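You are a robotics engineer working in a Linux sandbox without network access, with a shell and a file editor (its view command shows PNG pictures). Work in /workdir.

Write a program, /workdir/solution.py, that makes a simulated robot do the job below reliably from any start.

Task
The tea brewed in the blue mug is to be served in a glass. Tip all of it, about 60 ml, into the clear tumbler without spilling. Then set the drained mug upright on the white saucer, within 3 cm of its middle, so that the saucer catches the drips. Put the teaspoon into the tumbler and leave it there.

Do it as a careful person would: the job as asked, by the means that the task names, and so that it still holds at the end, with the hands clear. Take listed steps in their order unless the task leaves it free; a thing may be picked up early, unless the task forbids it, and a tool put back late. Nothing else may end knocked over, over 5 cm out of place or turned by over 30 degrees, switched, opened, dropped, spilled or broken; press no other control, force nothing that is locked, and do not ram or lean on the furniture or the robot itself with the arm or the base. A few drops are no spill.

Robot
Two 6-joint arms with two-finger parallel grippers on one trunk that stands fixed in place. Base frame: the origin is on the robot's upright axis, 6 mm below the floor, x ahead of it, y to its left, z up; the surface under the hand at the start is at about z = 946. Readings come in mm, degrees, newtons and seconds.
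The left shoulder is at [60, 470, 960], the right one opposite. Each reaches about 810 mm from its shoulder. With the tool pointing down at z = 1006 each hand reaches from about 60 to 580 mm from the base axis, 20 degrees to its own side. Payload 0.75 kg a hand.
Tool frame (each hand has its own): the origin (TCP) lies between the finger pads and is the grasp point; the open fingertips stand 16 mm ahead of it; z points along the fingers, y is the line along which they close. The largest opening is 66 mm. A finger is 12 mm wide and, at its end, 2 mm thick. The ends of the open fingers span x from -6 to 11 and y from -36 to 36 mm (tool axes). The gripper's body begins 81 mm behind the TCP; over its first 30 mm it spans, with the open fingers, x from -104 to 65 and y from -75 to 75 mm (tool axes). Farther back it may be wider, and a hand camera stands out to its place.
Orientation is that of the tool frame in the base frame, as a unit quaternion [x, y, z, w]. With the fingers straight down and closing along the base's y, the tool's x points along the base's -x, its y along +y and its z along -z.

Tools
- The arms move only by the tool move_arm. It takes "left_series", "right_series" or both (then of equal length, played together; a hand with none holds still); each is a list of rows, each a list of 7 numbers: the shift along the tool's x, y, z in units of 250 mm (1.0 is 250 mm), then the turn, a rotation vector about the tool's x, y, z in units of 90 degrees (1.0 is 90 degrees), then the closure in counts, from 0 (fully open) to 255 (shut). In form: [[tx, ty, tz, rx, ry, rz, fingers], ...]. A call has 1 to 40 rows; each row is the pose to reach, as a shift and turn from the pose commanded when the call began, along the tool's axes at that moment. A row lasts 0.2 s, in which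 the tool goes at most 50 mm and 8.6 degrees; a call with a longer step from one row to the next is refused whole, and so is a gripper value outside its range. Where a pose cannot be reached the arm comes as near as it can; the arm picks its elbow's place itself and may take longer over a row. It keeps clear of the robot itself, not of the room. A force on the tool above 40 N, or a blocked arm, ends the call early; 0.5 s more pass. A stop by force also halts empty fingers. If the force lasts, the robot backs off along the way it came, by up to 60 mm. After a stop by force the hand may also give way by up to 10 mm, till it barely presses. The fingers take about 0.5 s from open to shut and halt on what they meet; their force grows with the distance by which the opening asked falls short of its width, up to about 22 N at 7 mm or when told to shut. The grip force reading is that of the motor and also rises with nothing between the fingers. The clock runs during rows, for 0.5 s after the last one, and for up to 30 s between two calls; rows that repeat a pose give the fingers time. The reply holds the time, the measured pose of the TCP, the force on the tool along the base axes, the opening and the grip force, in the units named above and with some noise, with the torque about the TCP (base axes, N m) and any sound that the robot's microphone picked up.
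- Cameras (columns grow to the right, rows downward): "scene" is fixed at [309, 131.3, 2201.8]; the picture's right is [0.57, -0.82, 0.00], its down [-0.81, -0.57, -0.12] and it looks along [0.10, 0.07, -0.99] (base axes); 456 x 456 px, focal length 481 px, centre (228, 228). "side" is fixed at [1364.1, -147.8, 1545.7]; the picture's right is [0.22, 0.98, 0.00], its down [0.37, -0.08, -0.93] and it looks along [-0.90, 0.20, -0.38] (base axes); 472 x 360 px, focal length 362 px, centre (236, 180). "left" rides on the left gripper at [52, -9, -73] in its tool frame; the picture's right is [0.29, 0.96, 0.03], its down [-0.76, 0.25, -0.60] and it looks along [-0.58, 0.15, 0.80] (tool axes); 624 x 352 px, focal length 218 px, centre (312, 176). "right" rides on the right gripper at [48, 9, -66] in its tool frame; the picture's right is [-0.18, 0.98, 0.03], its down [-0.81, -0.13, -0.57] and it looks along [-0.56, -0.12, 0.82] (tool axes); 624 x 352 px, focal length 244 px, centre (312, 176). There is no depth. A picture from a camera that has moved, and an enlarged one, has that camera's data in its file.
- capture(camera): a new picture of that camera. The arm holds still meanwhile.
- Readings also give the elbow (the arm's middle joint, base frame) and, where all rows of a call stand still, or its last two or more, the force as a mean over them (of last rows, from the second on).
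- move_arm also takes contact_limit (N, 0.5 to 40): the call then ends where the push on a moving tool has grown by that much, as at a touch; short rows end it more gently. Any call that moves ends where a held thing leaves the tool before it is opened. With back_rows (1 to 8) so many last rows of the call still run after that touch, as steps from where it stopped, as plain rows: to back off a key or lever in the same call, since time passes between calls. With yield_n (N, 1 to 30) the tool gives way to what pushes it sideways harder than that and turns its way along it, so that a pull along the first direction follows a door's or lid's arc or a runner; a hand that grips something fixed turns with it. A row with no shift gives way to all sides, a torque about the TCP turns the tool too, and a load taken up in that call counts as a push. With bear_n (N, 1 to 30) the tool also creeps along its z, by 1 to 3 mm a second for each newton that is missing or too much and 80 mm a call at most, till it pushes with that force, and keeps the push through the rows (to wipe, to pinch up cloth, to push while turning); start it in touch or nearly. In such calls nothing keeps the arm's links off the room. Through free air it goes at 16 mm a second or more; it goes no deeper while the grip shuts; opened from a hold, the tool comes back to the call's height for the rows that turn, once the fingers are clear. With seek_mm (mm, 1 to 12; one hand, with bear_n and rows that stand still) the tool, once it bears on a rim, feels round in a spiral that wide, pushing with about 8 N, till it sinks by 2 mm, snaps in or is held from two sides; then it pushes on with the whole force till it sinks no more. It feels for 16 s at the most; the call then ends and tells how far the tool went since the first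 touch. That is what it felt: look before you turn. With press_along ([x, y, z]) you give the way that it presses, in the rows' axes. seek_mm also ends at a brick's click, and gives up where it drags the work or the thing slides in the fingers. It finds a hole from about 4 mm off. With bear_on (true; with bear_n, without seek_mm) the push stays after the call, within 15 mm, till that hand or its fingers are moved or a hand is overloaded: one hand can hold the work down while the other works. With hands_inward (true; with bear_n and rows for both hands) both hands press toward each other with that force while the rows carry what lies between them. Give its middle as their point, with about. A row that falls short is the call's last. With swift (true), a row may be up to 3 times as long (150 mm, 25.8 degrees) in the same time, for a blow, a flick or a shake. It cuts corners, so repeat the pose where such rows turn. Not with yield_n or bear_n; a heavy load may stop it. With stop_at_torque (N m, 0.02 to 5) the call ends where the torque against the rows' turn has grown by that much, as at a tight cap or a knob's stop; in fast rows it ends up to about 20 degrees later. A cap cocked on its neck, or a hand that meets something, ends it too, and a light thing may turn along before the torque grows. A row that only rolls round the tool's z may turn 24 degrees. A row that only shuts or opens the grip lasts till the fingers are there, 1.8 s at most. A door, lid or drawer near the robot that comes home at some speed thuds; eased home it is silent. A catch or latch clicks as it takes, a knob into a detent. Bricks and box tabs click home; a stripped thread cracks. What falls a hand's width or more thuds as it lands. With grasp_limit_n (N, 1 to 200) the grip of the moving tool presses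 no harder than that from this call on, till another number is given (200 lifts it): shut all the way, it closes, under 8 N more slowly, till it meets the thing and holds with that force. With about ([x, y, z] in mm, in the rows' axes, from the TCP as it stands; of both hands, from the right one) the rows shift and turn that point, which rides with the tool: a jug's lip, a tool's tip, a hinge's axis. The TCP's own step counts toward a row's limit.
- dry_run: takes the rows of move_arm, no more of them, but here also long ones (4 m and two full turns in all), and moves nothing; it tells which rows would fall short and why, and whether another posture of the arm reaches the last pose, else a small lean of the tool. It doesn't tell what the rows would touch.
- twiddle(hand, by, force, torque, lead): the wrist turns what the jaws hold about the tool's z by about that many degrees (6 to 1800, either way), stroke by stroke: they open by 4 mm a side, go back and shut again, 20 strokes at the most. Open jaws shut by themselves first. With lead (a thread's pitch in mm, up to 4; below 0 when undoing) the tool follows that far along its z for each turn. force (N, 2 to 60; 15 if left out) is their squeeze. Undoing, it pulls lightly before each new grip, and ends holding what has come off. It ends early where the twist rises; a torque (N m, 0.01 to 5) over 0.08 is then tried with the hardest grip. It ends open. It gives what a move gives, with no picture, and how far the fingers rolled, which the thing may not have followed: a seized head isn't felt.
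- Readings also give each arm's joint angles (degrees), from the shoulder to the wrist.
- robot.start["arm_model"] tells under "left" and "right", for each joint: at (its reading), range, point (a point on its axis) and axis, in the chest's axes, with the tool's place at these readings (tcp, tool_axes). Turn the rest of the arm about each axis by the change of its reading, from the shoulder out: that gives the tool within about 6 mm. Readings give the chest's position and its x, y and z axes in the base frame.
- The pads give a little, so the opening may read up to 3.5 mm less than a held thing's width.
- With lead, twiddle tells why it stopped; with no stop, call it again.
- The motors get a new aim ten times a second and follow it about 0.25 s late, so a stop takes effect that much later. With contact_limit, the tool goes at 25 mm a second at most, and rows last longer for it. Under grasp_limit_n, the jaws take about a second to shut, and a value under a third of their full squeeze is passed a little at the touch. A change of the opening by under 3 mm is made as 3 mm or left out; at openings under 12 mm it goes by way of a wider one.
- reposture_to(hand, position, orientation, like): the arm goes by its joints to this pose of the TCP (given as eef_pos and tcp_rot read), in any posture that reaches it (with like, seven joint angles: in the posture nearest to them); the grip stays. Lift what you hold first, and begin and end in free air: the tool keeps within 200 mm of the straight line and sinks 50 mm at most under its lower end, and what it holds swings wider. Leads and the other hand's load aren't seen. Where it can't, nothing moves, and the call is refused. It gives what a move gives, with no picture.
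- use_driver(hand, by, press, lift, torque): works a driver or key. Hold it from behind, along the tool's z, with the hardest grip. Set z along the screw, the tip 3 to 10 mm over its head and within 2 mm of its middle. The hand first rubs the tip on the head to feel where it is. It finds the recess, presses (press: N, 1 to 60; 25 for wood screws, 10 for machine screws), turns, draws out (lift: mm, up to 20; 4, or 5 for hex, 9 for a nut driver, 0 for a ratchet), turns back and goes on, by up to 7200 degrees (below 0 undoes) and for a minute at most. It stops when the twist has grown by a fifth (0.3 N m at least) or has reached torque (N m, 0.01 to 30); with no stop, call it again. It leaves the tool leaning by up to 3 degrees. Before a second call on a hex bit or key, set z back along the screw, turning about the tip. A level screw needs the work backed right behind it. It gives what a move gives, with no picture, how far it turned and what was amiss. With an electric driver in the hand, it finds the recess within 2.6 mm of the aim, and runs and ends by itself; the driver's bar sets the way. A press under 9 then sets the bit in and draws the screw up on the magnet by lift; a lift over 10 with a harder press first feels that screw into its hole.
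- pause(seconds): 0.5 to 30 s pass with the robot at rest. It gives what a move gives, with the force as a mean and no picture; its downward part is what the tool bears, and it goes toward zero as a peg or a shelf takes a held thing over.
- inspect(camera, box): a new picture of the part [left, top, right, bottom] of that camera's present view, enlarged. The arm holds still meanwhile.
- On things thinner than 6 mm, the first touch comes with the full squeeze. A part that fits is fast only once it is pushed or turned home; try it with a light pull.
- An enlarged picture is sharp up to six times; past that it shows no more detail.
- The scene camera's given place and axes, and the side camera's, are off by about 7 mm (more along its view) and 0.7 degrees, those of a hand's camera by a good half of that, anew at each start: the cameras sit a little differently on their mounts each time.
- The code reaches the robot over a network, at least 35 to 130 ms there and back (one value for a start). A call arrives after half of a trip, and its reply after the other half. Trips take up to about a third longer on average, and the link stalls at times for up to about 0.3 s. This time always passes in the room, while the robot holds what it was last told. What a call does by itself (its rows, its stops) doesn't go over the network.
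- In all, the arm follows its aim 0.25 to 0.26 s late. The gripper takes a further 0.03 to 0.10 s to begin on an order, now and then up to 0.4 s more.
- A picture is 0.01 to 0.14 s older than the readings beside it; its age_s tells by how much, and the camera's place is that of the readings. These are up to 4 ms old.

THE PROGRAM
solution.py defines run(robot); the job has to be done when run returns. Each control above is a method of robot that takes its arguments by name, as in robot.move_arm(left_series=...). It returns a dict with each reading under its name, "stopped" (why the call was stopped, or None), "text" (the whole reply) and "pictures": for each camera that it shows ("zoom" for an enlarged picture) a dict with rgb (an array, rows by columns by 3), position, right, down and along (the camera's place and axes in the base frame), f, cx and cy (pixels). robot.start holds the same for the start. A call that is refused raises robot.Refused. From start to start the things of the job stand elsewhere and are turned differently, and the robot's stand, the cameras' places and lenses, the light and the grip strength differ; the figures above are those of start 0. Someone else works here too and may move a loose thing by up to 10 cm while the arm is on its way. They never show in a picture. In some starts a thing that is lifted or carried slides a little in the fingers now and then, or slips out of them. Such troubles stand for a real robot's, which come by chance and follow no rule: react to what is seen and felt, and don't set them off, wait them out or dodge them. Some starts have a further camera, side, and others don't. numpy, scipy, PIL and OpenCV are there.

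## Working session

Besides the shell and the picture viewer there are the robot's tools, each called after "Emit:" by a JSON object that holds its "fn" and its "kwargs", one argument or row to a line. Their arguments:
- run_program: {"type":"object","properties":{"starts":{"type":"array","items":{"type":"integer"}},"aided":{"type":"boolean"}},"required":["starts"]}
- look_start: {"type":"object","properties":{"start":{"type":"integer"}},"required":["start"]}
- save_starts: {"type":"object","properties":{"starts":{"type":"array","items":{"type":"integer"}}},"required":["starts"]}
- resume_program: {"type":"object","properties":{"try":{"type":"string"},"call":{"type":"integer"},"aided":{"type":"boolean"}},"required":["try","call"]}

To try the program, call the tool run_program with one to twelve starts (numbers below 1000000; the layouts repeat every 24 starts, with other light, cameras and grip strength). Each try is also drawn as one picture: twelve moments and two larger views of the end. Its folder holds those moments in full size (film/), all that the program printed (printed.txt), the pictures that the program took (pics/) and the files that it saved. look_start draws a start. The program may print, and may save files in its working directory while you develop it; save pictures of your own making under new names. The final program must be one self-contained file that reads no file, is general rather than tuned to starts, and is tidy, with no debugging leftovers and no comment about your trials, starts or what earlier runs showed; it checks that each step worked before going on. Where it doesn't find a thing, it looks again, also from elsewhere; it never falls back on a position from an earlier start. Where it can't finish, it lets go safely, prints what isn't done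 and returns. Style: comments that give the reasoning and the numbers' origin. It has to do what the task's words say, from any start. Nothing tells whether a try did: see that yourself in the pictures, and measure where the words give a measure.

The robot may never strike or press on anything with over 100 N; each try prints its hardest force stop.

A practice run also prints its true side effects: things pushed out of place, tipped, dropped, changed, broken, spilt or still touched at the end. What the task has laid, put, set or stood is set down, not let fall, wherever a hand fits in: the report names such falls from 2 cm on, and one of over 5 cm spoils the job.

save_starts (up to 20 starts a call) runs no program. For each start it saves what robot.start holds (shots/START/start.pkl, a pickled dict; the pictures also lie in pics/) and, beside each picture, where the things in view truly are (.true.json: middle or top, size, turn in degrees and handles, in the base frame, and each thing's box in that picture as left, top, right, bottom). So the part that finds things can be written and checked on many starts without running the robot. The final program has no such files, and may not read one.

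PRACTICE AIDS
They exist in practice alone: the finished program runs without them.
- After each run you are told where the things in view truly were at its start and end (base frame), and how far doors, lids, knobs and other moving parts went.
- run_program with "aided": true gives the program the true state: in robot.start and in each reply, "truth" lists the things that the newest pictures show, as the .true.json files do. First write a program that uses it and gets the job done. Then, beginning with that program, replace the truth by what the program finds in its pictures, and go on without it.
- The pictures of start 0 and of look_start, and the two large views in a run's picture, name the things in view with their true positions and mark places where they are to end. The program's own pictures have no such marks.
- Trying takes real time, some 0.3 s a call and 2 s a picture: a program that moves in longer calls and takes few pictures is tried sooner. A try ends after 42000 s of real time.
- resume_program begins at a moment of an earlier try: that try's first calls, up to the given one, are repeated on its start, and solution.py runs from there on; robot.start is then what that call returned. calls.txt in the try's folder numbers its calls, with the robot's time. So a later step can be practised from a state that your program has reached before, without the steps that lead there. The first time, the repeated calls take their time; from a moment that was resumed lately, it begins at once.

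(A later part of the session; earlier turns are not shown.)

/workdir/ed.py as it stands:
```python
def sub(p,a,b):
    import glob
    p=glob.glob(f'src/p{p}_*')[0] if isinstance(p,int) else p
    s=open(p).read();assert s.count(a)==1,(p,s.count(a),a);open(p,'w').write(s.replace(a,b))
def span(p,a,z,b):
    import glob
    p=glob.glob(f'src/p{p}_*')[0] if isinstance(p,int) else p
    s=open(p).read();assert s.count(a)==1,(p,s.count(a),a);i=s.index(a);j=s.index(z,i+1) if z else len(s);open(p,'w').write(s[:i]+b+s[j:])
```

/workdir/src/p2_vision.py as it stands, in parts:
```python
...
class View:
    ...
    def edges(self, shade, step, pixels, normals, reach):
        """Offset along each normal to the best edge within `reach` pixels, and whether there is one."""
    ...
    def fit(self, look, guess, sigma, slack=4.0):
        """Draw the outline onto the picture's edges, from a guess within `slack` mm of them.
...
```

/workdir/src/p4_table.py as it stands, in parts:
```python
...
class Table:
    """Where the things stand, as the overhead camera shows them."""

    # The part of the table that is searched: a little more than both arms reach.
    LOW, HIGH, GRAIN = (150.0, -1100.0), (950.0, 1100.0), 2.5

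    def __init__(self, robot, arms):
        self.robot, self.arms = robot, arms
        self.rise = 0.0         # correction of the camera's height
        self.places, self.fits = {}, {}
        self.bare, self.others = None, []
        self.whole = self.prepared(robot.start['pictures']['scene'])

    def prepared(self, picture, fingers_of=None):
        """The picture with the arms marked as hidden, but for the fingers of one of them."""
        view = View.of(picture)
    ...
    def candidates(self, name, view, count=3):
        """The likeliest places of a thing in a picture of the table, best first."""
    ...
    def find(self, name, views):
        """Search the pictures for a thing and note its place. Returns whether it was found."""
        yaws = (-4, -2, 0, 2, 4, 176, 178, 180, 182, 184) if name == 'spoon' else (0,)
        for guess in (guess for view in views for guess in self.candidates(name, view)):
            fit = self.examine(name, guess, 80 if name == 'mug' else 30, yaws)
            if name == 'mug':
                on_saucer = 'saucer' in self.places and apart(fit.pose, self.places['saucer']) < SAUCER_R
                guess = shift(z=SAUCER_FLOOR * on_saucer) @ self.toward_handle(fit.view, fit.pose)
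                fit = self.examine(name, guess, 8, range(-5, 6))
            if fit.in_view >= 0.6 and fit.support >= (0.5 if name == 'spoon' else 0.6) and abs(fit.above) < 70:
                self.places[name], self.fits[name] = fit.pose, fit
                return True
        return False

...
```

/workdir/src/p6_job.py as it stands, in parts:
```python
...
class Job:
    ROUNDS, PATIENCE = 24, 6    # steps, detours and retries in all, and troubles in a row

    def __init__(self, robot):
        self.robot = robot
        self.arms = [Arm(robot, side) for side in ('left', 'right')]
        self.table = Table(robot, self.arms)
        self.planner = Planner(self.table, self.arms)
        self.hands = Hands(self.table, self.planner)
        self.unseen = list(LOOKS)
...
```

```bash
cd /workdir && cp -r src src_bak5 && PYTHONPATH=. python3 - <<'E'
from ed import *
sub(4,"""        for guess in (guess for view in views for guess in self.candidates(name, view)):
""","""        guesses = (guess for view in views for guess in self.candidates(name, view))
        # A rim with something in it is easily missed from afar, so it is also looked for where it was last seen.
        last_seen = [self.places[name]] if name in ('glass', 'saucer') and name in self.places else []
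        for guess in itertools.chain(guesses, last_seen):
""")
sub(4,"""            if fit.in_view >= 0.6 and fit.support >= (0.5 if name == 'spoon' else 0.6) and abs(fit.above) < 70:
""","""            if fit.in_view >= 0.6 and fit.support >= self.SUPPORT[name] and abs(fit.above) < 70:
""")
sub(4,"""    LOW, HIGH, GRAIN = (150.0, -1100.0), (950.0, 1100.0), 2.5
""","""    LOW, HIGH, GRAIN = (150.0, -1100.0), (950.0, 1100.0), 2.5
    # The share of an outline that has to lie on edges. Other round things can give a plain rim 0.5.
    SUPPORT = {'mug': 0.45, 'spoon': 0.5, 'glass': 0.6, 'saucer': 0.6}
""")
sub(6,"ROUNDS, PATIENCE = 24, 6 ","ROUNDS, PATIENCE = 30, 8 ")
E
cat src/p1_base.py src/p2_vision.py
```

```text
"""Serve the tea: tip the blue mug into the tumbler, stand it on the saucer, put the spoon in the glass.

The overhead camera defines the world: each thing is found there by fitting its outline.
The arms' readings are several degrees off, so each arm keeps an estimate of its own errors,
which every look at a known thing improves. The mug is wider than the jaws and is taken as a
person would take it, with one finger through the handle. Moves are planned on a model of the
arm; where no single grip does a step, the thing is first set down in a better place.

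Lengths are in mm and angles in degrees. A pose is a 4 x 4 matrix in the base frame.
"""
import itertools
from collections import namedtuple
from operator import itemgetter

import cv2
import numpy as np
from scipy.spatial.transform import Rotation

# ---------------------------------------------------------------- the things
# Measured on enlarged pictures. Each thing's frame has its origin on the table under its axis;
# x points to the mug's handle and to the spoon's bowl.
MUG_R, MUG_FOOT_R, MUG_H = 40.0, 37.6, 95.0
# Middle line of the handle as (distance from the axis, height), and its half thickness and width.
HANDLE = np.array([(41, 75), (46, 80), (54, 82), (63.3, 77), (70, 67.6), (72.5, 57.6), (70, 44.8),
                   (62.3, 32), (53.3, 22), (42.2, 16.3)], float)
HANDLE_HALF = (4.1, 6.9)
GLASS_R, GLASS_H, GLASS_FLOOR = 39.8, 92.0, 6.0
SAUCER_R, SAUCER_H, SAUCER_FLOOR = 74.9, 19.0, 6.0
# The spoon from the handle's end to the bowl's tip: (x, half width, height of its edge).
SPOON = np.array([(-70, 0.5, 2.5), (-69, 2.7, 2.4), (-66, 4.3, 2), (-55, 4.4, 1), (-40, 4.1, 3.1),
                  (-20, 3.3, 7.3), (0, 2.4, 11.3), (16, 2.2, 12.9), (23, 3.1, 12.3), (26, 7, 11.3),
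                  (31, 10.9, 10.8), (38, 13.1, 10.3), (46, 13.8, 9.8), (54, 12.5, 9.8), (61, 9.9, 9.7),
                  (66.5, 6.4, 9.6), (69.2, 2.9, 9.3), (70, 0.5, 9.3)], float)
SPOON_HALF = 70.0

# ---------------------------------------------------------------- the gripper
OPENING = 66.0                      # widest opening, from the robot's data
TIP = np.array([2.8, 0.0, 16.0])    # middle between the fingertips in the tool frame, likewise

# The world's heights are counted so that the table lies here, near its height in the base frame.
# How high the overhead camera and each arm really stand above it is measured in every run.
TABLE = 940.0

UP = np.array([0.0, 0.0, 1.0])


class Trouble(Exception):
    """A step did not work; the text says what was seen or felt."""


# ---------------------------------------------------------------- geometry
def unit(v):
    return v / np.maximum(np.linalg.norm(v, axis=-1, keepdims=True), 1e-9)


def wrap(angle):
    return (angle + 180.0) % 360.0 - 180.0


def heading(angle):
    """Level unit vector(s) at that angle from x."""
    a = np.radians(angle)
    return np.stack([np.cos(a), np.sin(a), np.zeros_like(a)], -1)


def bearing(v):
    return np.degrees(np.arctan2(v[..., 1], v[..., 0]))


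def shift(x=0.0, y=0.0, z=0.0):
    pose = np.eye(4)
    pose[:3, 3] = x, y, z
    return pose


def turn(axis, angle):
    """Pose(s) turned about axis 'x', 'y' or 'z'."""
    a = np.radians(angle)
    i, j = {'x': (1, 2), 'y': (2, 0), 'z': (0, 1)}[axis]
    pose = np.zeros(np.shape(a) + (4, 4)) + np.eye(4)
    pose[..., i, i] = pose[..., j, j] = np.cos(a)
    pose[..., j, i] = np.sin(a)
    pose[..., i, j] = -np.sin(a)
    return pose


def standing(place, yaw=0.0):
    return shift(*place) @ turn('z', yaw)


def upright(pose):
    return standing(pose[:3, 3], bearing(pose[:3, 0] - np.cross(UP, pose[:3, 1])))


def placed(pose, at):
    """The pose, turned as it is, at the place of another."""
    return shift(*(at[:3, 3] - pose[:3, 3])) @ pose


def apply(pose, points):
    return points @ np.swapaxes(pose[..., :3, :3], -1, -2) + pose[..., None, :3, 3]


def nudged(pose, twist):
    """The pose shifted by twist[:3] and turned about its own origin by twist[3:] (base axes)."""
    out = pose.copy()
    out[:3, 3] += twist[:3]
    out[:3, :3] = Rotation.from_rotvec(twist[3:], degrees=True).as_matrix() @ pose[:3, :3]
    return out


def twist_between(a, b):
    """The twist for which nudged(a, twist) is b."""
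    spin = Rotation.from_matrix(b[:3, :3] @ a[:3, :3].T).as_rotvec(degrees=True)
    return np.concatenate([b[:3, 3] - a[:3, 3], spin])


def tilt_of(pose):
    return np.degrees(np.arccos(np.clip(pose[..., 2, 2], -1, 1)))


def apart(a, b):
    """Level distance between two poses."""
    return float(np.linalg.norm(a[:2, 3] - b[:2, 3]))


def sampled(poses, step, swing):
    """Straight moves through the poses, cut into steps of at most `step` mm and `swing` degrees."""
    out = [poses[0][None]]
    for a, b in zip(poses, poses[1:]):
        twist = twist_between(a, b)
        n = int(max(np.linalg.norm(twist[:3]) / step, np.linalg.norm(twist[3:]) / swing)) + 1
        parts = np.arange(1, n + 1)[:, None] / n * twist
        leg = np.tile(a, (n, 1, 1))
        leg[:, :3, 3] += parts[:, :3]
        leg[:, :3, :3] = Rotation.from_rotvec(parts[:, 3:], degrees=True).as_matrix() @ a[:3, :3]
        out.append(leg)
    return np.concatenate(out)


def resampled(line, n):
    """n points evenly spread along a polyline."""
    run = np.concatenate([[0], np.cumsum(np.linalg.norm(np.diff(line, axis=0), axis=1))])
    return np.stack([np.interp(np.linspace(0, run[-1], n), run, c) for c in line.T], 1)


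inv = np.linalg.inv
first = itemgetter(0)


# ---------------------------------------------------------------- outlines
# An outline function takes the camera's place in the thing's frame. It returns points on the
# edges seen from there, and for each the direction across the edge (square to the line of
# sight) in which the thing's shade (see View.shade) falls.
def across(points, tangents, eye, outward):
    normals = unit(np.cross(tangents, points - eye))
    return normals * np.where(np.sum(normals * outward, 1) < 0, -1, 1)[:, None]


def ring(radius, height, eye, n=60):
    out = heading(np.arange(n) * 360.0 / n)
    points = radius * out + height * UP
    return points, across(points, np.cross(UP, out), eye, out)


def joined(parts):
    return tuple(np.concatenate(column) for column in zip(*parts))


def handle_line(n):
    return np.insert(resampled(HANDLE, n), 1, 0.0, axis=1)


def mug_outline(eye):
    parts = []
    # The rim is rounded by 2 mm and the foot by 3 mm; each bounds the mug on its own side only.
    for radius, height, fillet, side in ((MUG_R, MUG_H - 2, 2.0, 1), (MUG_FOOT_R, 3.0, 3.0, -1)):
        points, normals = ring(radius - fillet, height, eye)
        seen = side * normals[:, 2] > 0
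        parts.append(((points + fillet * normals)[seen], normals[seen]))
    if unit(eye - MUG_H * UP)[2] > 0.3:
        # From above, the blue glaze ends against the white inside.
        points, normals = ring(MUG_R - 1.8, MUG_H, eye)
        parts.append((points, -normals))
    away = np.hypot(eye[0], eye[1])
    flare = MUG_FOOT_R + (MUG_R - MUG_FOOT_R) * eye[2] / MUG_H     # the wall's cone at the eye's height
    if away > flare + 1:
        along = np.linspace(0.1, 0.95, int(3 + 22 * away / np.linalg.norm(eye - MUG_H / 2 * UP)))[:, None]
        for side in (-1, 1):
            out = heading(bearing(eye) + side * np.degrees(np.arccos(flare / away)))
            wall = (MUG_R - MUG_FOOT_R) * out + MUG_H * UP
            points = MUG_FOOT_R * out + along * wall
            parts.append((points, across(points, wall, eye, out)))
    points, normals = joined(parts)

    # Where handle and body overlap in the picture, blue meets blue and there is no edge.
    line = handle_line(30)
    gaps = np.linalg.norm(np.cross(unit(points - eye)[:, None], line - eye), axis=2)
    free = gaps.min(1) > HANDLE_HALF[1] + 2
    parts = [(points[free], normals[free])]
    tangents = unit(np.gradient(line, axis=0))
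    wide = np.array([0.0, 1.0, 0.0])
    thick = np.cross(tangents, wide)
    for side in (-1, 1):
        normals = side * unit(np.cross(tangents, line - eye))
        a, b = HANDLE_HALF[0] * np.sum(normals * thick, 1), HANDLE_HALF[1] * normals[:, 1]
        bulge = HANDLE_HALF[0] * a[:, None] * thick + HANDLE_HALF[1] * b[:, None] * wide
        points = line + bulge / np.hypot(a, b)[:, None]
        sight = unit(points - eye)
        probe = points[:, None] + np.arange(-120, 120, 4.0)[:, None] * sight[:, None]
        on_body = ((np.hypot(probe[..., 0], probe[..., 1]) < MUG_R + 2)
                   & (np.abs(probe[..., 2] - MUG_H / 2) < MUG_H / 2 + 2)).any(1)
        beside = unit(points + 2 * normals - eye)
        on_handle = np.linalg.norm(np.cross(beside[:, None], line - eye), axis=2).min(1) < 5.5
        parts.append((points[~on_body & ~on_handle], normals[~on_body & ~on_handle]))
    return joined(parts)


def glass_outline(eye):
    """Clear glass shows only its rim, as a dark ring 2.4 mm wide."""
    points, normals = ring(GLASS_R - 2.4, GLASS_H - 1, eye)
    return joined([ring(GLASS_R, GLASS_H - 1, eye), (points, -normals)])


def saucer_outline(eye):
    return ring(SAUCER_R, SAUCER_H, eye, 120)


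def spoon_outline(eye):
    parts = []
    for side in (-1, 1):
        points = resampled(SPOON * (1, side, 1), 55)
        # Seen from the side, the bowl's belly bulges out under its near edge. Its sections are
        # half ellipses, 0.7 times as deep as their half width.
        toward = (eye - points * (1, 0, 1)) * (1, side, 1)
        down = np.maximum(np.arctan2(0.7 * toward[:, 1], toward[:, 2]), 0)
        half = np.abs(points[:, 1])
        points += np.c_[0 * half, side * half * (np.cos(down) - 1), -0.7 * half * np.sin(down)]
        tangents = np.gradient(points, axis=0)
        parts.append((points, across(points, tangents, eye, side * np.cross(eye - points, tangents))))
    return joined(parts)


def finger_corners(side, opening, length):
    """Corners of one finger's end and of its section `length` mm behind it, in the tool frame.

    A finger is a wedge, 9.7 x 1.3 mm at its end. Per mm from there it widens by 0.26 mm to each
    side, its back rises by 0.3 mm and its inner face recedes by 0.05 mm, as the hand cameras show.
    """
    corners = []
    for s in (0.0, length):
        half, inner, outer = 4.85 + 0.26 * s, opening / 2 + 0.05 * s, opening / 2 + 1.3 + 0.3 * s
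        corners += [(TIP[0] + x, side * y, TIP[2] - s)
                    for x, y in ((half, inner), (half, outer), (-half, outer), (-half, inner))]
    return np.array(corners)


def fingers_outline(opening):
    """Outline function for the fingers' last 38 mm, where their edges are straight."""
    edges = [(i, i + 4, 20) for i in range(4)] + [(0, 3, 6), (1, 2, 6)]

    def outline(eye):
        parts = []
        for side in (-1, 1):
            corners = finger_corners(side, opening, 38.0)
            for i, j, n in edges:
                normal = unit(np.cross(corners[j] - corners[i], corners[i] - eye))
                rest = (corners - corners[i]) @ normal
                if rest.max() < 0.05 or rest.min() > -0.05:
                    points = corners[i] + np.linspace(0.08, 0.92, n)[:, None] * (corners[j] - corners[i])
                    parts.append((points, np.tile(-np.sign(rest.sum()) * normal, (n, 1))))
        return joined(parts)
    return outline


# For each thing: its outline, the shade in which it stands out, and the least step of that
# shade that counts as an edge (white china on a pale table gives very little).
LOOKS = {'saucer': (saucer_outline, 'pale', 0.025), 'glass': (glass_outline, 'dark', 0.10),
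         'mug': (mug_outline, 'blue', 0.10), 'spoon': (spoon_outline, 'detail', 0.2)}


def mug_patches(eye):
    """What shows blue of the mug, as convex sets of points to be painted in turn, each with its value."""
    line = handle_line(12)
    bar = np.array([(x, y, z) for x, z in ((3, 3), (3, -3), (-3, 3), (-3, -3)) for y in (-6, 6)])
    patches = [(np.vstack([a + bar, b + bar]), 1) for a, b in zip(line, line[1:])]
    out = heading(np.arange(0, 360, 10.0))
    patches.append((np.vstack([MUG_FOOT_R * out + UP, MUG_R * out + (MUG_H - 1) * UP]), 1))
    return patches + [((MUG_R - 1.8) * out + MUG_H * UP, 0)] * bool(eye[2] > MUG_H)


def finger_patches(opening):
    """Likewise for the dark fingers. The hand behind them is dark too, so it takes a margin of
    10 mm that has to be light to tell where they end."""
    pair = [finger_corners(side, opening, 50.0) for side in (-1, 1)]
    cube = np.array(list(itertools.product((-10, 10), repeat=3)))[:, None]
    root = np.vstack([finger_corners(side, opening, s)[4:] for side in (-1, 1) for s in (55.0, 65.0)])
    patches = [(np.vstack(np.vstack(pair) + cube), -1), (np.vstack(pair), 0), (pair[0], 1), (pair[1], 1),
               (np.vstack(root + cube), 0)]
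    return lambda eye: patches


def counted_from(frame, look):
    """The same look with another frame of the thing as its origin."""
    outline, kind, step = look
    back = inv(frame)

    def moved(eye):
        points, normals = outline(apply(frame, eye[None])[0])
        return apply(back, points), normals @ back[:3, :3].T
    return moved, kind, step


def disc(size):
    return cv2.getStructuringElement(cv2.MORPH_ELLIPSE, (size, size))


def values_at(image, pixels):
    at = np.round(np.clip(pixels, 0, np.array(image.shape[1::-1]) - 1)).astype(int)
    return image[at[..., 1], at[..., 0]]


class Fit:
    """A fitted pose, its information matrix (for twists as in nudged), the share of the outline
    that lies in free view, and the share of that part on which an edge was found."""

    def __init__(self, pose, information, in_view, support):
        self.pose, self.information, self.in_view, self.support = pose, information, in_view, support


class View:
    """A picture with its camera; `hidden` marks the pixels that the robot itself covers."""

    def __init__(self, rgb, pose, f, centre):
        self.rgb, self.pose, self.f, self.centre = np.asarray(rgb), pose, f, np.asarray(centre, float)
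        self.hidden = np.zeros(self.rgb.shape[:2], np.uint8)

    @classmethod
    def of(cls, picture):
        pose = shift(*picture['position'])
        axes = np.stack([picture[k] for k in ('right', 'down', 'along')], 1)
        pose[:3, :3] = Rotation.from_matrix(axes).as_matrix()
        # The given centre counts from the picture's corner, array indices from a pixel's middle.
        return cls(picture['rgb'], pose, picture['f'], (picture['cx'] - 0.5, picture['cy'] - 0.5))

    def local(self, points):
        return (points - self.pose[:3, 3]) @ self.pose[:3, :3]

    def project(self, points):
        p = self.local(points)
        return self.centre + self.f * p[..., :2] / np.maximum(p[..., 2:], 1.0)

    def ray(self, pixel):
        return self.pose[:3, :3] @ np.append((pixel - self.centre) / self.f, 1.0)

    def at_height(self, pixel, z):
        ray = self.ray(pixel)
        return self.pose[:3, 3] + ray * (z - self.pose[2, 3]) / ray[2]

    def from_above(self, low, high, z, grain):
        """The same rays as a camera looking straight down would see them, `grain` mm a pixel at
        height z. In it a level shape looks the same wherever it lies."""
        eye = self.pose[:3, 3]
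        x, y = np.meshgrid(np.arange(low[0], high[0], grain), np.arange(high[1], low[1], -grain))
        pixels = self.project(np.stack([x, y, np.full_like(x, z)], -1)).astype(np.float32)
        rgb = cv2.remap(self.rgb, pixels, None, cv2.INTER_LINEAR, borderMode=cv2.BORDER_REPLICATE)
        view = View(rgb, shift(*eye) @ turn('x', 180), (eye[2] - z) / grain,
                    ((eye[0] - low[0]) / grain, (high[1] - eye[1]) / grain))
        view.hidden = cv2.remap(self.hidden, pixels, None, cv2.INTER_NEAREST, borderValue=1)
        return view

    def shade(self, kind):
        """Logarithms make steps independent of brightness and colour cast; 12 tames the grain."""
        logs = np.log(self.rgb.astype(np.float32) + 12)
        r, g, b = np.moveaxis(logs, 2, 0)
        if kind == 'detail':
            # Polished steel may be lighter or darker than the table, but it is full of sharp detail,
            # which table and shadows lack. Closing fills the smooth spots between.
            sharp = cv2.morphologyEx(cv2.GaussianBlur(logs, (0, 0), 0.7), cv2.MORPH_GRADIENT, disc(3)).mean(2)
            grain = np.median(sharp[self.hidden == 0]) if not self.hidden.all() else 0.0
            sharp = np.clip((sharp - grain) / (0.12 + 2 * grain), 0, 1) ** 1.5 * (self.hidden == 0)
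            return cv2.erode(cv2.dilate(sharp, disc(17)), disc(19))
        if kind == 'blue':
            # Cut off at the table's level, so that the brown tea makes no edge of its own.
            return np.maximum(b - (r + g) / 2, -0.3)
        return {'dark': -(r + g) / 2, 'pale': b, 'brown': r - b}[kind]

    def excess(self, kind):
        """The shade counted from the table's, which fills most of an overhead picture."""
        shade, free = self.shade(kind), self.hidden == 0
        return shade - (np.percentile(shade[free], 40) if free.any() else 0.0)

    def shows(self, pixels, border=3):
        inside = (pixels >= border) & (pixels < np.array(self.hidden.shape[::-1]) - border)
        return inside.all(-1) & (values_at(self.hidden, pixels) == 0)

    def trace(self, outline, pose):
        """The outline at that pose: points in space, their pixels, and normals in the picture."""
        points, normals = outline((inv(pose) @ self.pose)[:3, 3])
        points, normals = apply(pose, points), normals @ pose[:3, :3].T
        pixels = self.project(points)
        return points, pixels, unit(self.project(points + 0.1 * normals) - pixels)

    def slopes(self, kind, step, blur):
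        """Direction in which the shade falls at each pixel: of length 1 at edges, near 0 elsewhere.
        Soft changes, such as a lamp's glare, are taken out first."""
        shade = self.shade(kind)
        shade = cv2.GaussianBlur(shade, (0, 0), blur) - cv2.GaussianBlur(shade, (0, 0), 4 * blur)
        dv, du = np.gradient(shade)
        weight = (self.hidden == 0) / np.sqrt(du ** 2 + dv ** 2 + (0.4 * step / blur) ** 2)
        return np.dstack([-du * weight, -dv * weight]).astype(np.float32)

    def search(self, look, poses, reach, blur, count=1):
        """Slide the outline at each pose over the picture, by up to `reach` pixels each way.
        Returns the best places as (agreement from -1 to 1, pose), best first."""
        outline, kind, step = look
        stride = max(1, int(blur))
        reach = np.broadcast_to(np.asarray(reach, int) // stride * stride, 2)
        size = np.array(self.hidden.shape[::-1])
        field = np.pad(self.slopes(kind, step, blur), [(2 * reach[1],) * 2, (2 * reach[0],) * 2, (0, 0)])
        du, dv = np.ascontiguousarray(np.moveaxis(field, 2, 0))
        best = which = None
        for k, pose in enumerate(poses):
            _, pixels, normals = self.trace(outline, pose)
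            score = np.zeros(2 * reach[::-1] // stride + 1, np.float32)
            for (u, v), (a, b) in zip(np.round(pixels).astype(int) + reach, normals.astype(np.float32)):
                if 0 <= u < size[0] + 2 * reach[0] and 0 <= v < size[1] + 2 * reach[1]:
                    window = np.s_[v:v + 2 * reach[1] + 1:stride, u:u + 2 * reach[0] + 1:stride]
                    score += a * du[window] + b * dv[window]
            score /= len(pixels)
            if best is None:
                best, which = score, np.zeros(score.shape, int)
            which[score > best] = k
            best = np.maximum(best, score)
        found = []
        for _ in range(count):
            v, u = np.unravel_index(np.argmax(best), best.shape)
            pose = poses[which[v, u]]
            depth = self.local(self.trace(outline, pose)[0])[:, 2].mean()
            move = self.pose[:3, :2] @ (np.array([u, v]) * stride - reach) * depth / self.f
            found.append((float(best[v, u]), shift(*move) @ pose))
            cv2.circle(best, (int(u), int(v)), int(40 * self.f / depth / stride), -1.0, -1)
        return found

    def cover(self, likeness, patches, poses, reach, believed):
        """Slide a filled shape at each pose over the picture, by up to `reach` mm each way. likeness
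        runs from -1 to 1 for each pixel. Returns the best place as (agreement from -1 to 1, pose)."""
        scale = self.f / self.local(believed[:3, 3])[2]
        field = cv2.resize((likeness * (self.hidden == 0)).astype(np.float32), None, fx=1 / scale, fy=1 / scale,
                           interpolation=cv2.INTER_AREA)
        padded, (rows, columns) = np.pad(field, reach), field.shape
        found = []
        for pose in poses:
            shape = np.zeros_like(field)
            for points, value in patches((inv(pose) @ self.pose)[:3, 3]):
                corners = 16 * ((self.project(apply(pose, points)) + 0.5) / scale - 0.5)
                cv2.fillConvexPoly(shape, cv2.convexHull(corners.astype(np.int32)), value, shift=4)
            _, score, _, (u, v) = cv2.minMaxLoc(cv2.matchTemplate(padded, shape, cv2.TM_CCORR))
            # Less than 200 square mm in view prove little.
            area = np.abs(shape[padded[v:v + rows, u:u + columns] != 0]).sum() + 200
            # Where the picture leaves a turn open, the believed one wins: 10 degrees cost 50 square mm.
            found.append((score - 0.5 * np.sum(twist_between(believed, pose)[3:] ** 2), score / area,
                          shift(*self.pose[:3, :2] @ (u - reach, v - reach)) @ pose))
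        return max(found, key=first)[1:]

    def edges(self, shade, step, pixels, normals, reach):
        """Offset along each normal to the best edge within `reach` pixels, and whether there is one."""
        t = np.arange(-reach - 1.5, reach + 1.6, 0.5)
        at = (pixels[:, None] + t[:, None] * normals[:, None]).astype(np.float32)
        values = cv2.remap(shade, at, None, cv2.INTER_LINEAR, borderMode=cv2.BORDER_REPLICATE)
        fall, t = values[:, :-4] - values[:, 4:], t[2:-2]
        peak = (fall[:, 1:-1] >= fall[:, :-2]) & (fall[:, 1:-1] >= fall[:, 2:])
        # Of two like edges the nearer wins.
        k = 1 + np.argmax(peak * fall[:, 1:-1] * (1 - 0.5 * (t[1:-1] / reach) ** 2), 1)
        rows = np.arange(len(k))
        a, b, c = fall[rows, k - 1], fall[rows, k], fall[rows, k + 1]
        offset = t[k] + np.clip(0.25 * (c - a) / np.maximum(2 * b - a - c, 1e-6), -0.25, 0.25)
        return offset, peak[rows, k - 1] & (b > 0.6 * step)

    def fit(self, look, guess, sigma, slack=4.0):
        """Draw the outline onto the picture's edges, from a guess within `slack` mm of them.
        sigma holds how far each part of the twist may plausibly be from the guess."""
        outline, kind, step = look
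        shade = cv2.GaussianBlur(self.shade(kind), (0, 0), 0.9)
        prior = np.diag(np.asarray(sigma, float) ** -2)
        pose, information = guess, np.zeros((6, 6))
        for share in (1, 1, 0.8, 0.65, 0.5, 0.4, 0.3, 0.25, 0.2):
            points, pixels, normals = self.trace(outline, pose)
            free = self.shows(pixels)
            if free.sum() < 12:
                return Fit(guess, np.zeros((6, 6)), 0.0, 0.0)
            points, pixels, normals = points[free], pixels[free], normals[free]
            scale = self.f / self.local(points)[:, 2].mean()
            reach = max(2.5, share * slack * scale)
            offset, found = self.edges(shade, step, pixels, normals, reach)
            pull = np.stack([np.sum((self.project(points + 0.1 * e) - pixels) * normals, 1) / 0.1
                             for e in np.eye(3)], 1)
            jacobian = np.hstack([pull, np.radians(np.cross(points - pose[:3, 3], pull))])
            # Neighbouring points err together, so a whole outline counts as about 20 measurements,
            # each as good as the model (0.3 mm) and the pixel grid allow.
            noise = np.hypot(0.3 * scale, 0.3)
            move = np.zeros(6)
            for _ in range(3):
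                miss = (offset - jacobian @ move) / max(1.5 * noise, 0.3 * reach)
                weight = found / (1 + miss ** 2) ** 2 * 20 / len(free) / noise ** 2
                information = jacobian.T @ (weight[:, None] * jacobian)
                move = np.linalg.solve(information + prior,
                                       jacobian.T @ (weight * offset) - prior @ twist_between(guess, pose))
            pose = nudged(pose, move)
        close = found & (np.abs(offset - jacobian @ move) < 3 * noise)
        return Fit(pose, information, free.mean(), close.mean())
```

```bash
cd /workdir && ls; ls tries | tail -3; for k in blue dark pale detail; do echo $k; cat tries/0[23]*/log.txt tries/0[23]*/*/log.txt 2>/dev/null | grep "find.examine" | grep " $k " | awk '{for(i=1;i<=NF;i++) if($i ~ /^s[01]\./) print substr($i,2,3)}' | sort | uniq -c | tr '\n' ';'; echo; done
```

```text
arm1.py
build.sh
dev0.py
devhook.py
devv.py
e1.py
e2.py
e3.py
e4.py
ed.py
gl.py
gl2.py
kin0.py
lg.sh
lib0.py
m1.py
m2.py
mont.py
pics
rep.py
rp.py
runs
sf.py
sg.py
shots
showlog.py
sl.py
solution.py
sp.py
src
src_bak1
src_bak2
src_bak3
src_bak4
src_bak5
start0
summ.py
sw.py
t1.py
t10.py
t11.py
t12.py
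t13.py
t14.py
t15.py
t16.py
t17.py
t18.py
t19.py
t2.py
t20.py
t21.py
t22.py
t23.py
t24.py
t25.py
t26.py
t3.py
t4.py
t5.py
t6.py
t6.sh
t7.py
t8.py
t9.py
tt.py
v
x1.py
x2.py
x3.py
x4.py
x5.py
xv.sh
blue

dark

pale

detail
ls: cannot access 'tries': No such file or directory
```

```bash
cd /workdir && cat src/p3_arm.py
```

```text
# ---------------------------------------------------------------- the arms
# Link lengths, and the angle by which the upper arm is cranked, from the robot's arm model.
UPPER_ARM, FOREARM, HAND, CRANK = 305.9, 300.0, 200.0, 11.23
FIRM = 200.0                    # as a limit of the squeeze, this lifts it
MOVING = [0, 1, 3, 4, 5, 6]     # the readings list seven joints, of which the third is fixed


def forward(q):
    """Poses of elbow, wrist and tool, counted from the shoulder."""
    elbow = turn('z', q[0]) @ turn('y', q[1] + CRANK) @ shift(z=UPPER_ARM)
    wrist = elbow @ turn('y', q[2] - CRANK) @ shift(z=FOREARM)
    return elbow, wrist, wrist @ turn('z', q[3]) @ turn('y', q[4]) @ turn('z', q[5]) @ shift(z=HAND)


def inverse(tool, branch):
    """Joint angles for tool pose(s) counted from the shoulder, with the elbow up and the wrist bent
    to the side that branch (1 or -1) names. Out of reach, the elbow comes out straight."""
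    wrist = tool[..., :3, 3] - HAND * tool[..., :3, 2]
    cosine = (np.sum(wrist ** 2, -1) - UPPER_ARM ** 2 - FOREARM ** 2) / (2 * UPPER_ARM * FOREARM)
    bend = np.arccos(np.clip(cosine, -1, 1))
    lean = (np.arctan2(np.hypot(wrist[..., 0], wrist[..., 1]), wrist[..., 2])
            - np.arctan2(FOREARM * np.sin(bend), UPPER_ARM + FOREARM * np.cos(bend)))
    m = turn('y', -np.degrees(lean + bend)) @ turn('z', -bearing(wrist)) @ tool
    q = np.stack([np.radians(bearing(wrist)), lean, bend,
                  np.arctan2(branch * m[..., 1, 2], branch * m[..., 0, 2]),
                  branch * np.arccos(np.clip(m[..., 2, 2], -1, 1)),
                  np.arctan2(branch * m[..., 2, 1], -branch * m[..., 2, 0])], -1)
    return np.degrees(q) + (0, -CRANK, CRANK, 0, 0, 0)


def leeway(q):
    """Degrees left till the elbow is nearly straight, the wrist so straight that its two rolling
    joints whirl, or one of these at its end."""
    return np.min([q[..., 2] - 26, np.abs(q[..., 4]) - 4, 174 - np.abs(q[..., 3]), 174 - np.abs(q[..., 5])], 0)


def sag(q, load):
    """Degrees by which shoulder and elbow give way: each link's weight times its lever, with the
    factors taken from the readings. load is the share of the mug's weight that hangs on the hand."""
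    lean, pitch, roll, bend = np.radians([q[..., 1] + CRANK, q[..., 1] + q[..., 2], q[..., 3], q[..., 4]])
    elbow = UPPER_ARM * np.sin(lean)
    wrist = elbow + FOREARM * np.sin(pitch)
    tool = wrist + HAND * (np.cos(bend) * np.sin(pitch) + np.sin(bend) * np.cos(roll) * np.cos(pitch))
    return np.array([1.42 * elbow + 1.63 * wrist + (0.85 + 1.25 * load) * tool,
                     (0.9 + 1.1 * load) * (tool - elbow)]) / 1000


def hand_balls(opening):
    """Balls (x, y, z, radius) in the tool frame that cover fingers, rails, camera, motor and bracket."""
    balls = [(TIP[0] + a * x, side * (opening / 2 + y), TIP[2] - s, r) for a in (-1, 1) for side in (-1, 1)
             for s, x, y, r in ((6, 3, 1, 3), (17, 5, 4, 5), (30, 7, 7, 7), (45, 10, 12, 9), (64, 15, 15, 12))]
    balls += [(x, y, -90, 17) for x in (-8, 8) for y in (-62, -40, -15, 15, 40, 62)]
    balls += [(55, y, -81, 16) for y in (-14, 0, 14)]
    balls += [(0, 0, z, 36) for z in (-125, -160, -200)]
    return np.array(balls + [(-45, 0, -125, 24), (-78, 0, -115, 32), (-78, 0, -140, 32)], float)


class Arm:
    """One arm, moved in world poses.

    Two errors stand between a command and the tool. The soft joints stop short of their aim; that
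    shows in the readings and is made up for in `follow`. And the tool is not where the readings
    put it; that is estimated from pictures (`learn`). The estimate, `error`, holds an offset on each
    joint, a shift of the whole arm against the overhead camera's world, and the twist by which a
    held thing has slid in the fingers.
    """

    # Waist, shoulder and elbow stay this many degrees behind their aim, whichever way they move.
    FRICTION = np.array([0.15, 1.15, 0.55])

    def __init__(self, robot, side):
        self.robot, self.side = robot, side
        model = robot.start['arm_model'][side]
        self.shoulder = np.add(robot.start['chest position'], model['point'][1])
        # The left arm counts its three rolling joints the other way round.
        self.signs = np.where([1, 0, 0, 1, 0, 1], np.sign(model['axis'][0][2]), 1)
        self.error = np.zeros(15)
        # The robot's data give 2 to 6 degrees at the hand, and some 15 mm for the overhead camera.
        self.doubt = np.diag(np.array([0.8, 0.8, 0.8, 2.5, 2.5, 2.5, 12, 12, 8] + [1] * 6) ** 2)
        self.opening, self.squeeze = OPENING, FIRM
        self.load, self.cargo = 0.0, np.zeros((0, 4))   # cargo: balls that cover the held thing
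        self.strength = 2.73            # the sag at which the shoulder's motor can no longer raise the arm
        self.sense = np.zeros(3)        # the way in which each big joint moved last
        self.droop = np.zeros(3)        # what the sag formula misses in each big joint
        self.trim = np.zeros(3)         # where the wrist's play puts the TCP
        self.q = np.array(model['at'])[MOVING] * self.signs
        self.read(robot.start)
        self.command = self.reading
        self.rest = self.pose
        self.way_back = None            # the stations up to free air; None while the arm is at rest
        self.mount = self.find_mount(robot.start['pictures'][side])

    def read(self, reply):
        self.reading = shift(*reply[self.side + '_eef_pos'])
        self.reading[:3, :3] = Rotation.from_quat(reply[self.side + '_tcp_rot']).as_matrix()
        self.branch = 1 if reply[self.side + '_joint angles'][5] >= 0 else -1
        q = inverse(shift(*-self.shoulder) @ self.reading, self.branch)
        # The errors change with the posture, so the doubt grows with each joint's travel.
        travel = np.abs(wrap(q - self.q))
        self.doubt[:6, :6] += np.diag(travel * np.repeat([0.004, 0.012], 3))
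        self.doubt[6:9, 6:9] += np.eye(3) * min(travel.sum() / 10, 1)
        self.q = q
        self.width = reply[self.side + '_grip_width']

    def links(self, error):
        return shift(*(self.shoulder + error[6:9])) @ np.array(forward(self.q + error[:6]))

    @property
    def pose(self):
        """Where the tool is believed to be."""
        return self.links(self.error)[2]

    def bear(self, load):
        """Under the mug's weight the wrist gives by some degrees more than its readings show."""
        self.doubt[:6, :6] += abs(load - self.load) * np.diag([0, 0.3, 0.3, 2, 1.5, 4]) ** 2
        self.load, self.droop = load, np.zeros(3)

    def slip(self, error):
        return nudged(np.eye(4), error[9:])

    def allow_slip(self, sigma, anew=False):
        """Widen the doubt in how the held thing sits."""
        if anew:
            self.error[9:], self.doubt[9:], self.doubt[:, 9:] = 0.0, 0.0, 0.0
        self.doubt[9:, 9:] += np.diag(np.square(sigma))

    def joints(self, poses, branch):
        """The joint readings that put the tool at these world poses."""
        return inverse(shift(*-(self.shoulder + self.error[6:9])) @ poses, branch) - self.error[:6]

    def pose_at(self, q):
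        return shift(*(self.shoulder + self.error[6:9])) @ forward(q + self.error[:6])[2]

    def balls(self, fingers):
        """Balls that cover the arm as it stands, with or without the fingers and what they hold."""
        elbow, wrist, tool = self.links(self.error)
        hand = hand_balls(self.width)
        hand = np.vstack([hand, self.cargo]) if fingers else hand[hand[:, 3] > 12]
        limbs = resampled(np.array([self.shoulder, elbow[:3, 3], wrist[:3, 3]]), 24)
        return np.vstack([np.c_[apply(tool, hand[:, :3]), hand[:, 3]], np.c_[limbs, np.full(24, 38.0)]])

    # ------------------------------------------------------------ seeing
    def find_mount(self, picture):
        """The camera sits some 4 mm off its stated place; the open fingers in its picture tell where."""
        view = View.of(picture)
        view.pose = inv(self.reading) @ view.pose
        look = (fingers_outline(self.width), 'dark', 0.15)
        guess = view.search(look, [shift(*(d * view.pose[:3, 2])) for d in range(-15, 16, 3)], 40, 2)[0][1]
        fit = view.fit(look, guess, [5, 5, 5, 0.01, 0.01, 0.01], 3)
        return inv(fit.pose) @ view.pose if fit.support > 0.5 else view.pose

    def view(self):
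        view = View.of(self.robot.capture(camera=self.side)['pictures'][self.side])
        view.pose = self.mount
        for side in (-1, 1):
            # Behind the wedge a finger bulges, most of all toward the camera.
            wedge = finger_corners(side, self.width, 46)
            root = [(x, side * (self.width / 2 + y), z) for x, z in ((29, -48), (29, -60), (-22, -60))
                    for y in (4, 25)]
            for part in (wedge, np.vstack([wedge[4:], root])):
                cv2.fillConvexPoly(view.hidden, cv2.convexHull(view.project(part).astype(np.int32)), 1)
        view.hidden = cv2.dilate(view.hidden, np.ones((9, 9), np.uint8))
        view.pose = self.pose @ self.mount
        return view

    def scatter(self):
        """How far the TCP may be from where it is believed to be (one sigma, the worst way)."""
        slope = np.stack([self.links(self.error + e)[2, :3, 3] - self.pose[:3, 3] for e in np.eye(15)], 1)
        return float(np.sqrt(np.linalg.eigvalsh(slope @ self.doubt @ slope.T)[-1]))

    def learn(self, expect, fit, view, sigma):
        """Kalman update of the arm's errors. expect(error) is the pose that the fit should have given.
        sigma is the doubt in it that has nothing to do with the arm; its distance from the camera
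        comes from its size in the picture and is good to 1 % only."""
        now = expect(self.error)
        slope = np.stack([twist_between(now, expect(self.error + 0.01 * e)) / 0.01 for e in np.eye(15)], 1)
        depth = np.append(0.01 * (fit.pose - view.pose)[:3, 3], np.zeros(3))
        noise = np.diag(np.square(sigma)) + np.outer(depth, depth)
        weight = fit.information @ inv(np.eye(6) + noise @ fit.information)
        miss = twist_between(now, fit.pose)
        if miss @ weight @ inv(np.eye(6) + slope @ self.doubt @ slope.T @ weight) @ miss > 4 ** 2:
            # Four sigmas off: something has shifted, and the new picture counts for more than the old ones.
            self.doubt[6:9, 6:9] += 0.5 * np.outer(miss[:3], miss[:3]) * (self.cargo.size == 0)
            self.doubt[9:, 9:] *= 4
        self.doubt = inv(inv(self.doubt) + slope.T @ weight @ slope)
        self.error = self.error + self.doubt @ slope.T @ weight @ miss

    # ------------------------------------------------------------ moving
    def aim(self, q):
        """The command that brings the readings to q. The wrist sags too, by under a degree."""
        ahead = self.sense * self.FRICTION - np.append(0, sag(q, self.load)) - self.droop
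        aimed = forward(q + np.append(ahead, np.zeros(3)))[2]
        lift = (0.65 + 0.3 * self.load) * np.cross(aimed[:3, 2], UP)
        return nudged(aimed @ shift(z=-HAND), np.append(self.shoulder, lift)) @ shift(z=HAND)

    def send(self, commands):
        """Returns why the robot stopped, or None."""
        closure = int(round(255 * (1 - self.opening / OPENING)))
        rows = [(twist_between(np.eye(4), inv(self.command) @ c) / np.repeat([250, 90], 3)).tolist() + [closure]
                for c in commands]
        reply = self.robot.move_arm(grasp_limit_n=self.squeeze, **{self.side + '_series': rows})
        self.read(reply)
        self.command = commands[-1]
        # A row out of reach ends the call too, which only the text tells.
        stopped = 'fell short of its aim' if 'out of reach' in reply['text'] else reply['stopped']
        if stopped:
            # Rows now count from a pose that the reply doesn't give. Naming one sets that right.
            self.sense, self.command = np.zeros(3), self.reading
            self.reposture(self.q)
        return stopped

    def reposture(self, q):
        """Go by the joints. Returns whether the arm got there."""
        target = self.aim(q)
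        try:
            reply = self.robot.reposture_to(
                hand=self.side, position=target[:3, 3].tolist(), like=np.insert(q * self.signs, 2, 0.0).tolist(),
                orientation=Rotation.from_matrix(target[:3, :3]).as_quat().tolist())
        except self.robot.Refused:
            return False
        self.read(reply)
        self.command = self.reading if reply['stopped'] else target
        return not reply['stopped']

    def follow(self, path, touching=False):
        """Play tool poses, one a row. Returns why the robot stopped, or None."""
        commands, last = [self.command], self.q
        postures = self.joints(shift(*-self.trim) @ path, self.branch)
        if (leeway(postures).min() < min(leeway(last) - 1.5, 0)
                or np.abs(np.diff(np.vstack([last, postures]), axis=0)).max() > 90):
            return 'cannot go that way'
        for q in postures:
            # A joint counts as moving the other way once it has gone 0.25 degrees back.
            self.sense = np.clip(self.sense + (q - last)[:3] / 0.125, -1, 1)
            # The less strength the shoulder has to spare, the fewer degrees it can rise in a row.
            rise = max(2.4 * (self.strength + 0.15 - sag(q, self.load)[0]), 0.5)
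            for between in np.linspace(q - wrap(q - last), q, int(max(last[1] - q[1], 0) / rise) + 2)[1:]:
                commands += list(sampled([commands[-1], self.aim(between)], 45, 8)[1:])
            last = q
        # A call takes 40 rows, and its turn has to stay short of half a revolution.
        commands = commands[1:]
        while commands:
            swings = [np.linalg.norm(twist_between(self.command, c)[3:]) for c in commands[:40]]
            n = next((k for k, swing in enumerate(swings) if swing > 160), len(swings))
            stopped = self.send(commands[:n])
            if stopped:
                return stopped
            commands = commands[n:]
        if not touching:
            self.droop += 0.5 * np.clip((self.q - last)[:3], -0.8, 0.8) * (np.abs(self.sense) == 1)
            play = HAND * (self.reading[:3, 2] - forward(np.append(self.q[:3], last[3:]))[2][:3, 2])
            self.trim += 0.7 * (np.clip(play, -5, 5) - self.trim)
        return None

    def go(self, poses, speed=100.0, spin=25.0, touching=False):
        """Move straight through the poses at that many mm and degrees a second."""
        ahead = list(poses)
        # Friction alone can read as 40 N when the arm is stretched, so a first stop is followed by
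        # a slower try. A real obstacle stops that one too.
        for pace in (1.0, 0.4):
            path = sampled([self.pose] + ahead, 0.2 * speed * pace, 0.2 * spin * pace)[1:]
            stopped = self.follow(path, touching)
            if not stopped:
                return
            if 'force' not in stopped:
                break
            here = self.pose
            ahead = list(path[np.argmin([np.linalg.norm(twist_between(here, p) * np.repeat([1, 3], 3))
                                         for p in path]):])
        raise Trouble(f'the {self.side} arm {stopped}')

    def settle(self, pose, within, speed=50.0):
        """Go to a pose in free air, and again while the readings are more than `within` mm off."""
        for _ in range(3):
            self.go([pose], speed)
            if np.linalg.norm(twist_between(self.pose, pose)[:3]) < within:
                return

    def touch_down(self, start):
        """Lower the tool from a pose till it, or what it holds, rests on something. The force
        reading drowns in friction, but the soft joints then stay behind, at about 0.5 N a mm."""
        for depth in range(4, 49, 4):
            self.go([shift(z=-depth) @ start], 12.0, touching=True)
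            if self.pose[2, 3] - start[2, 3] + depth > 5.0:
                # Stay there without pressing on.
                self.sense = np.zeros(3)
                self.send([self.aim(self.q)])
                return
        raise Trouble(f'the {self.side} hand met nothing on its way down')

    def wait(self, seconds):
        self.read(self.robot.pause(seconds=seconds))

    def set_opening(self, opening):
        self.opening = opening
        # A stop halts the fingers as well.
        if self.send([self.command] * 3):
            self.send([self.command] * 3)

    def swing_to(self, pose, branch):
        """Go by the joints, high above the table: only so can the wrist change to its other side."""
        q = self.joints(pose, branch)
        for share in (0.3, 0.5, 0.7, 1.0):
            self.sense = np.sign(q - self.q)[:3]
            self.droop, self.trim = np.zeros(3), np.zeros(3)
            if self.reposture(q):
                break
            # The robot may find a way from nearer by, so go part of it with the wrist on its present side.
            nearer = self.q + share * (q - self.q)
            nearer[4] = self.branch * max(self.branch * nearer[4], 11)
            steps = np.linspace(self.q, nearer, int(np.abs(nearer - self.q).max() / 4) + 2)[1:]
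            self.go([self.pose_at(step) for step in steps], 200.0, 35.0)
        if self.branch != branch:
            raise Trouble(f'the {self.side} wrist did not turn over')

    def retire(self):
        """Back out, slowly at first, and go to rest."""
        if self.way_back is None:
            return
        way, self.way_back = self.way_back, []
        if way:
            self.go(way[:1], 40.0)
            self.go(way)
            self.set_opening(OPENING)
        self.swing_to(self.rest, 1)
        self.way_back = None
```

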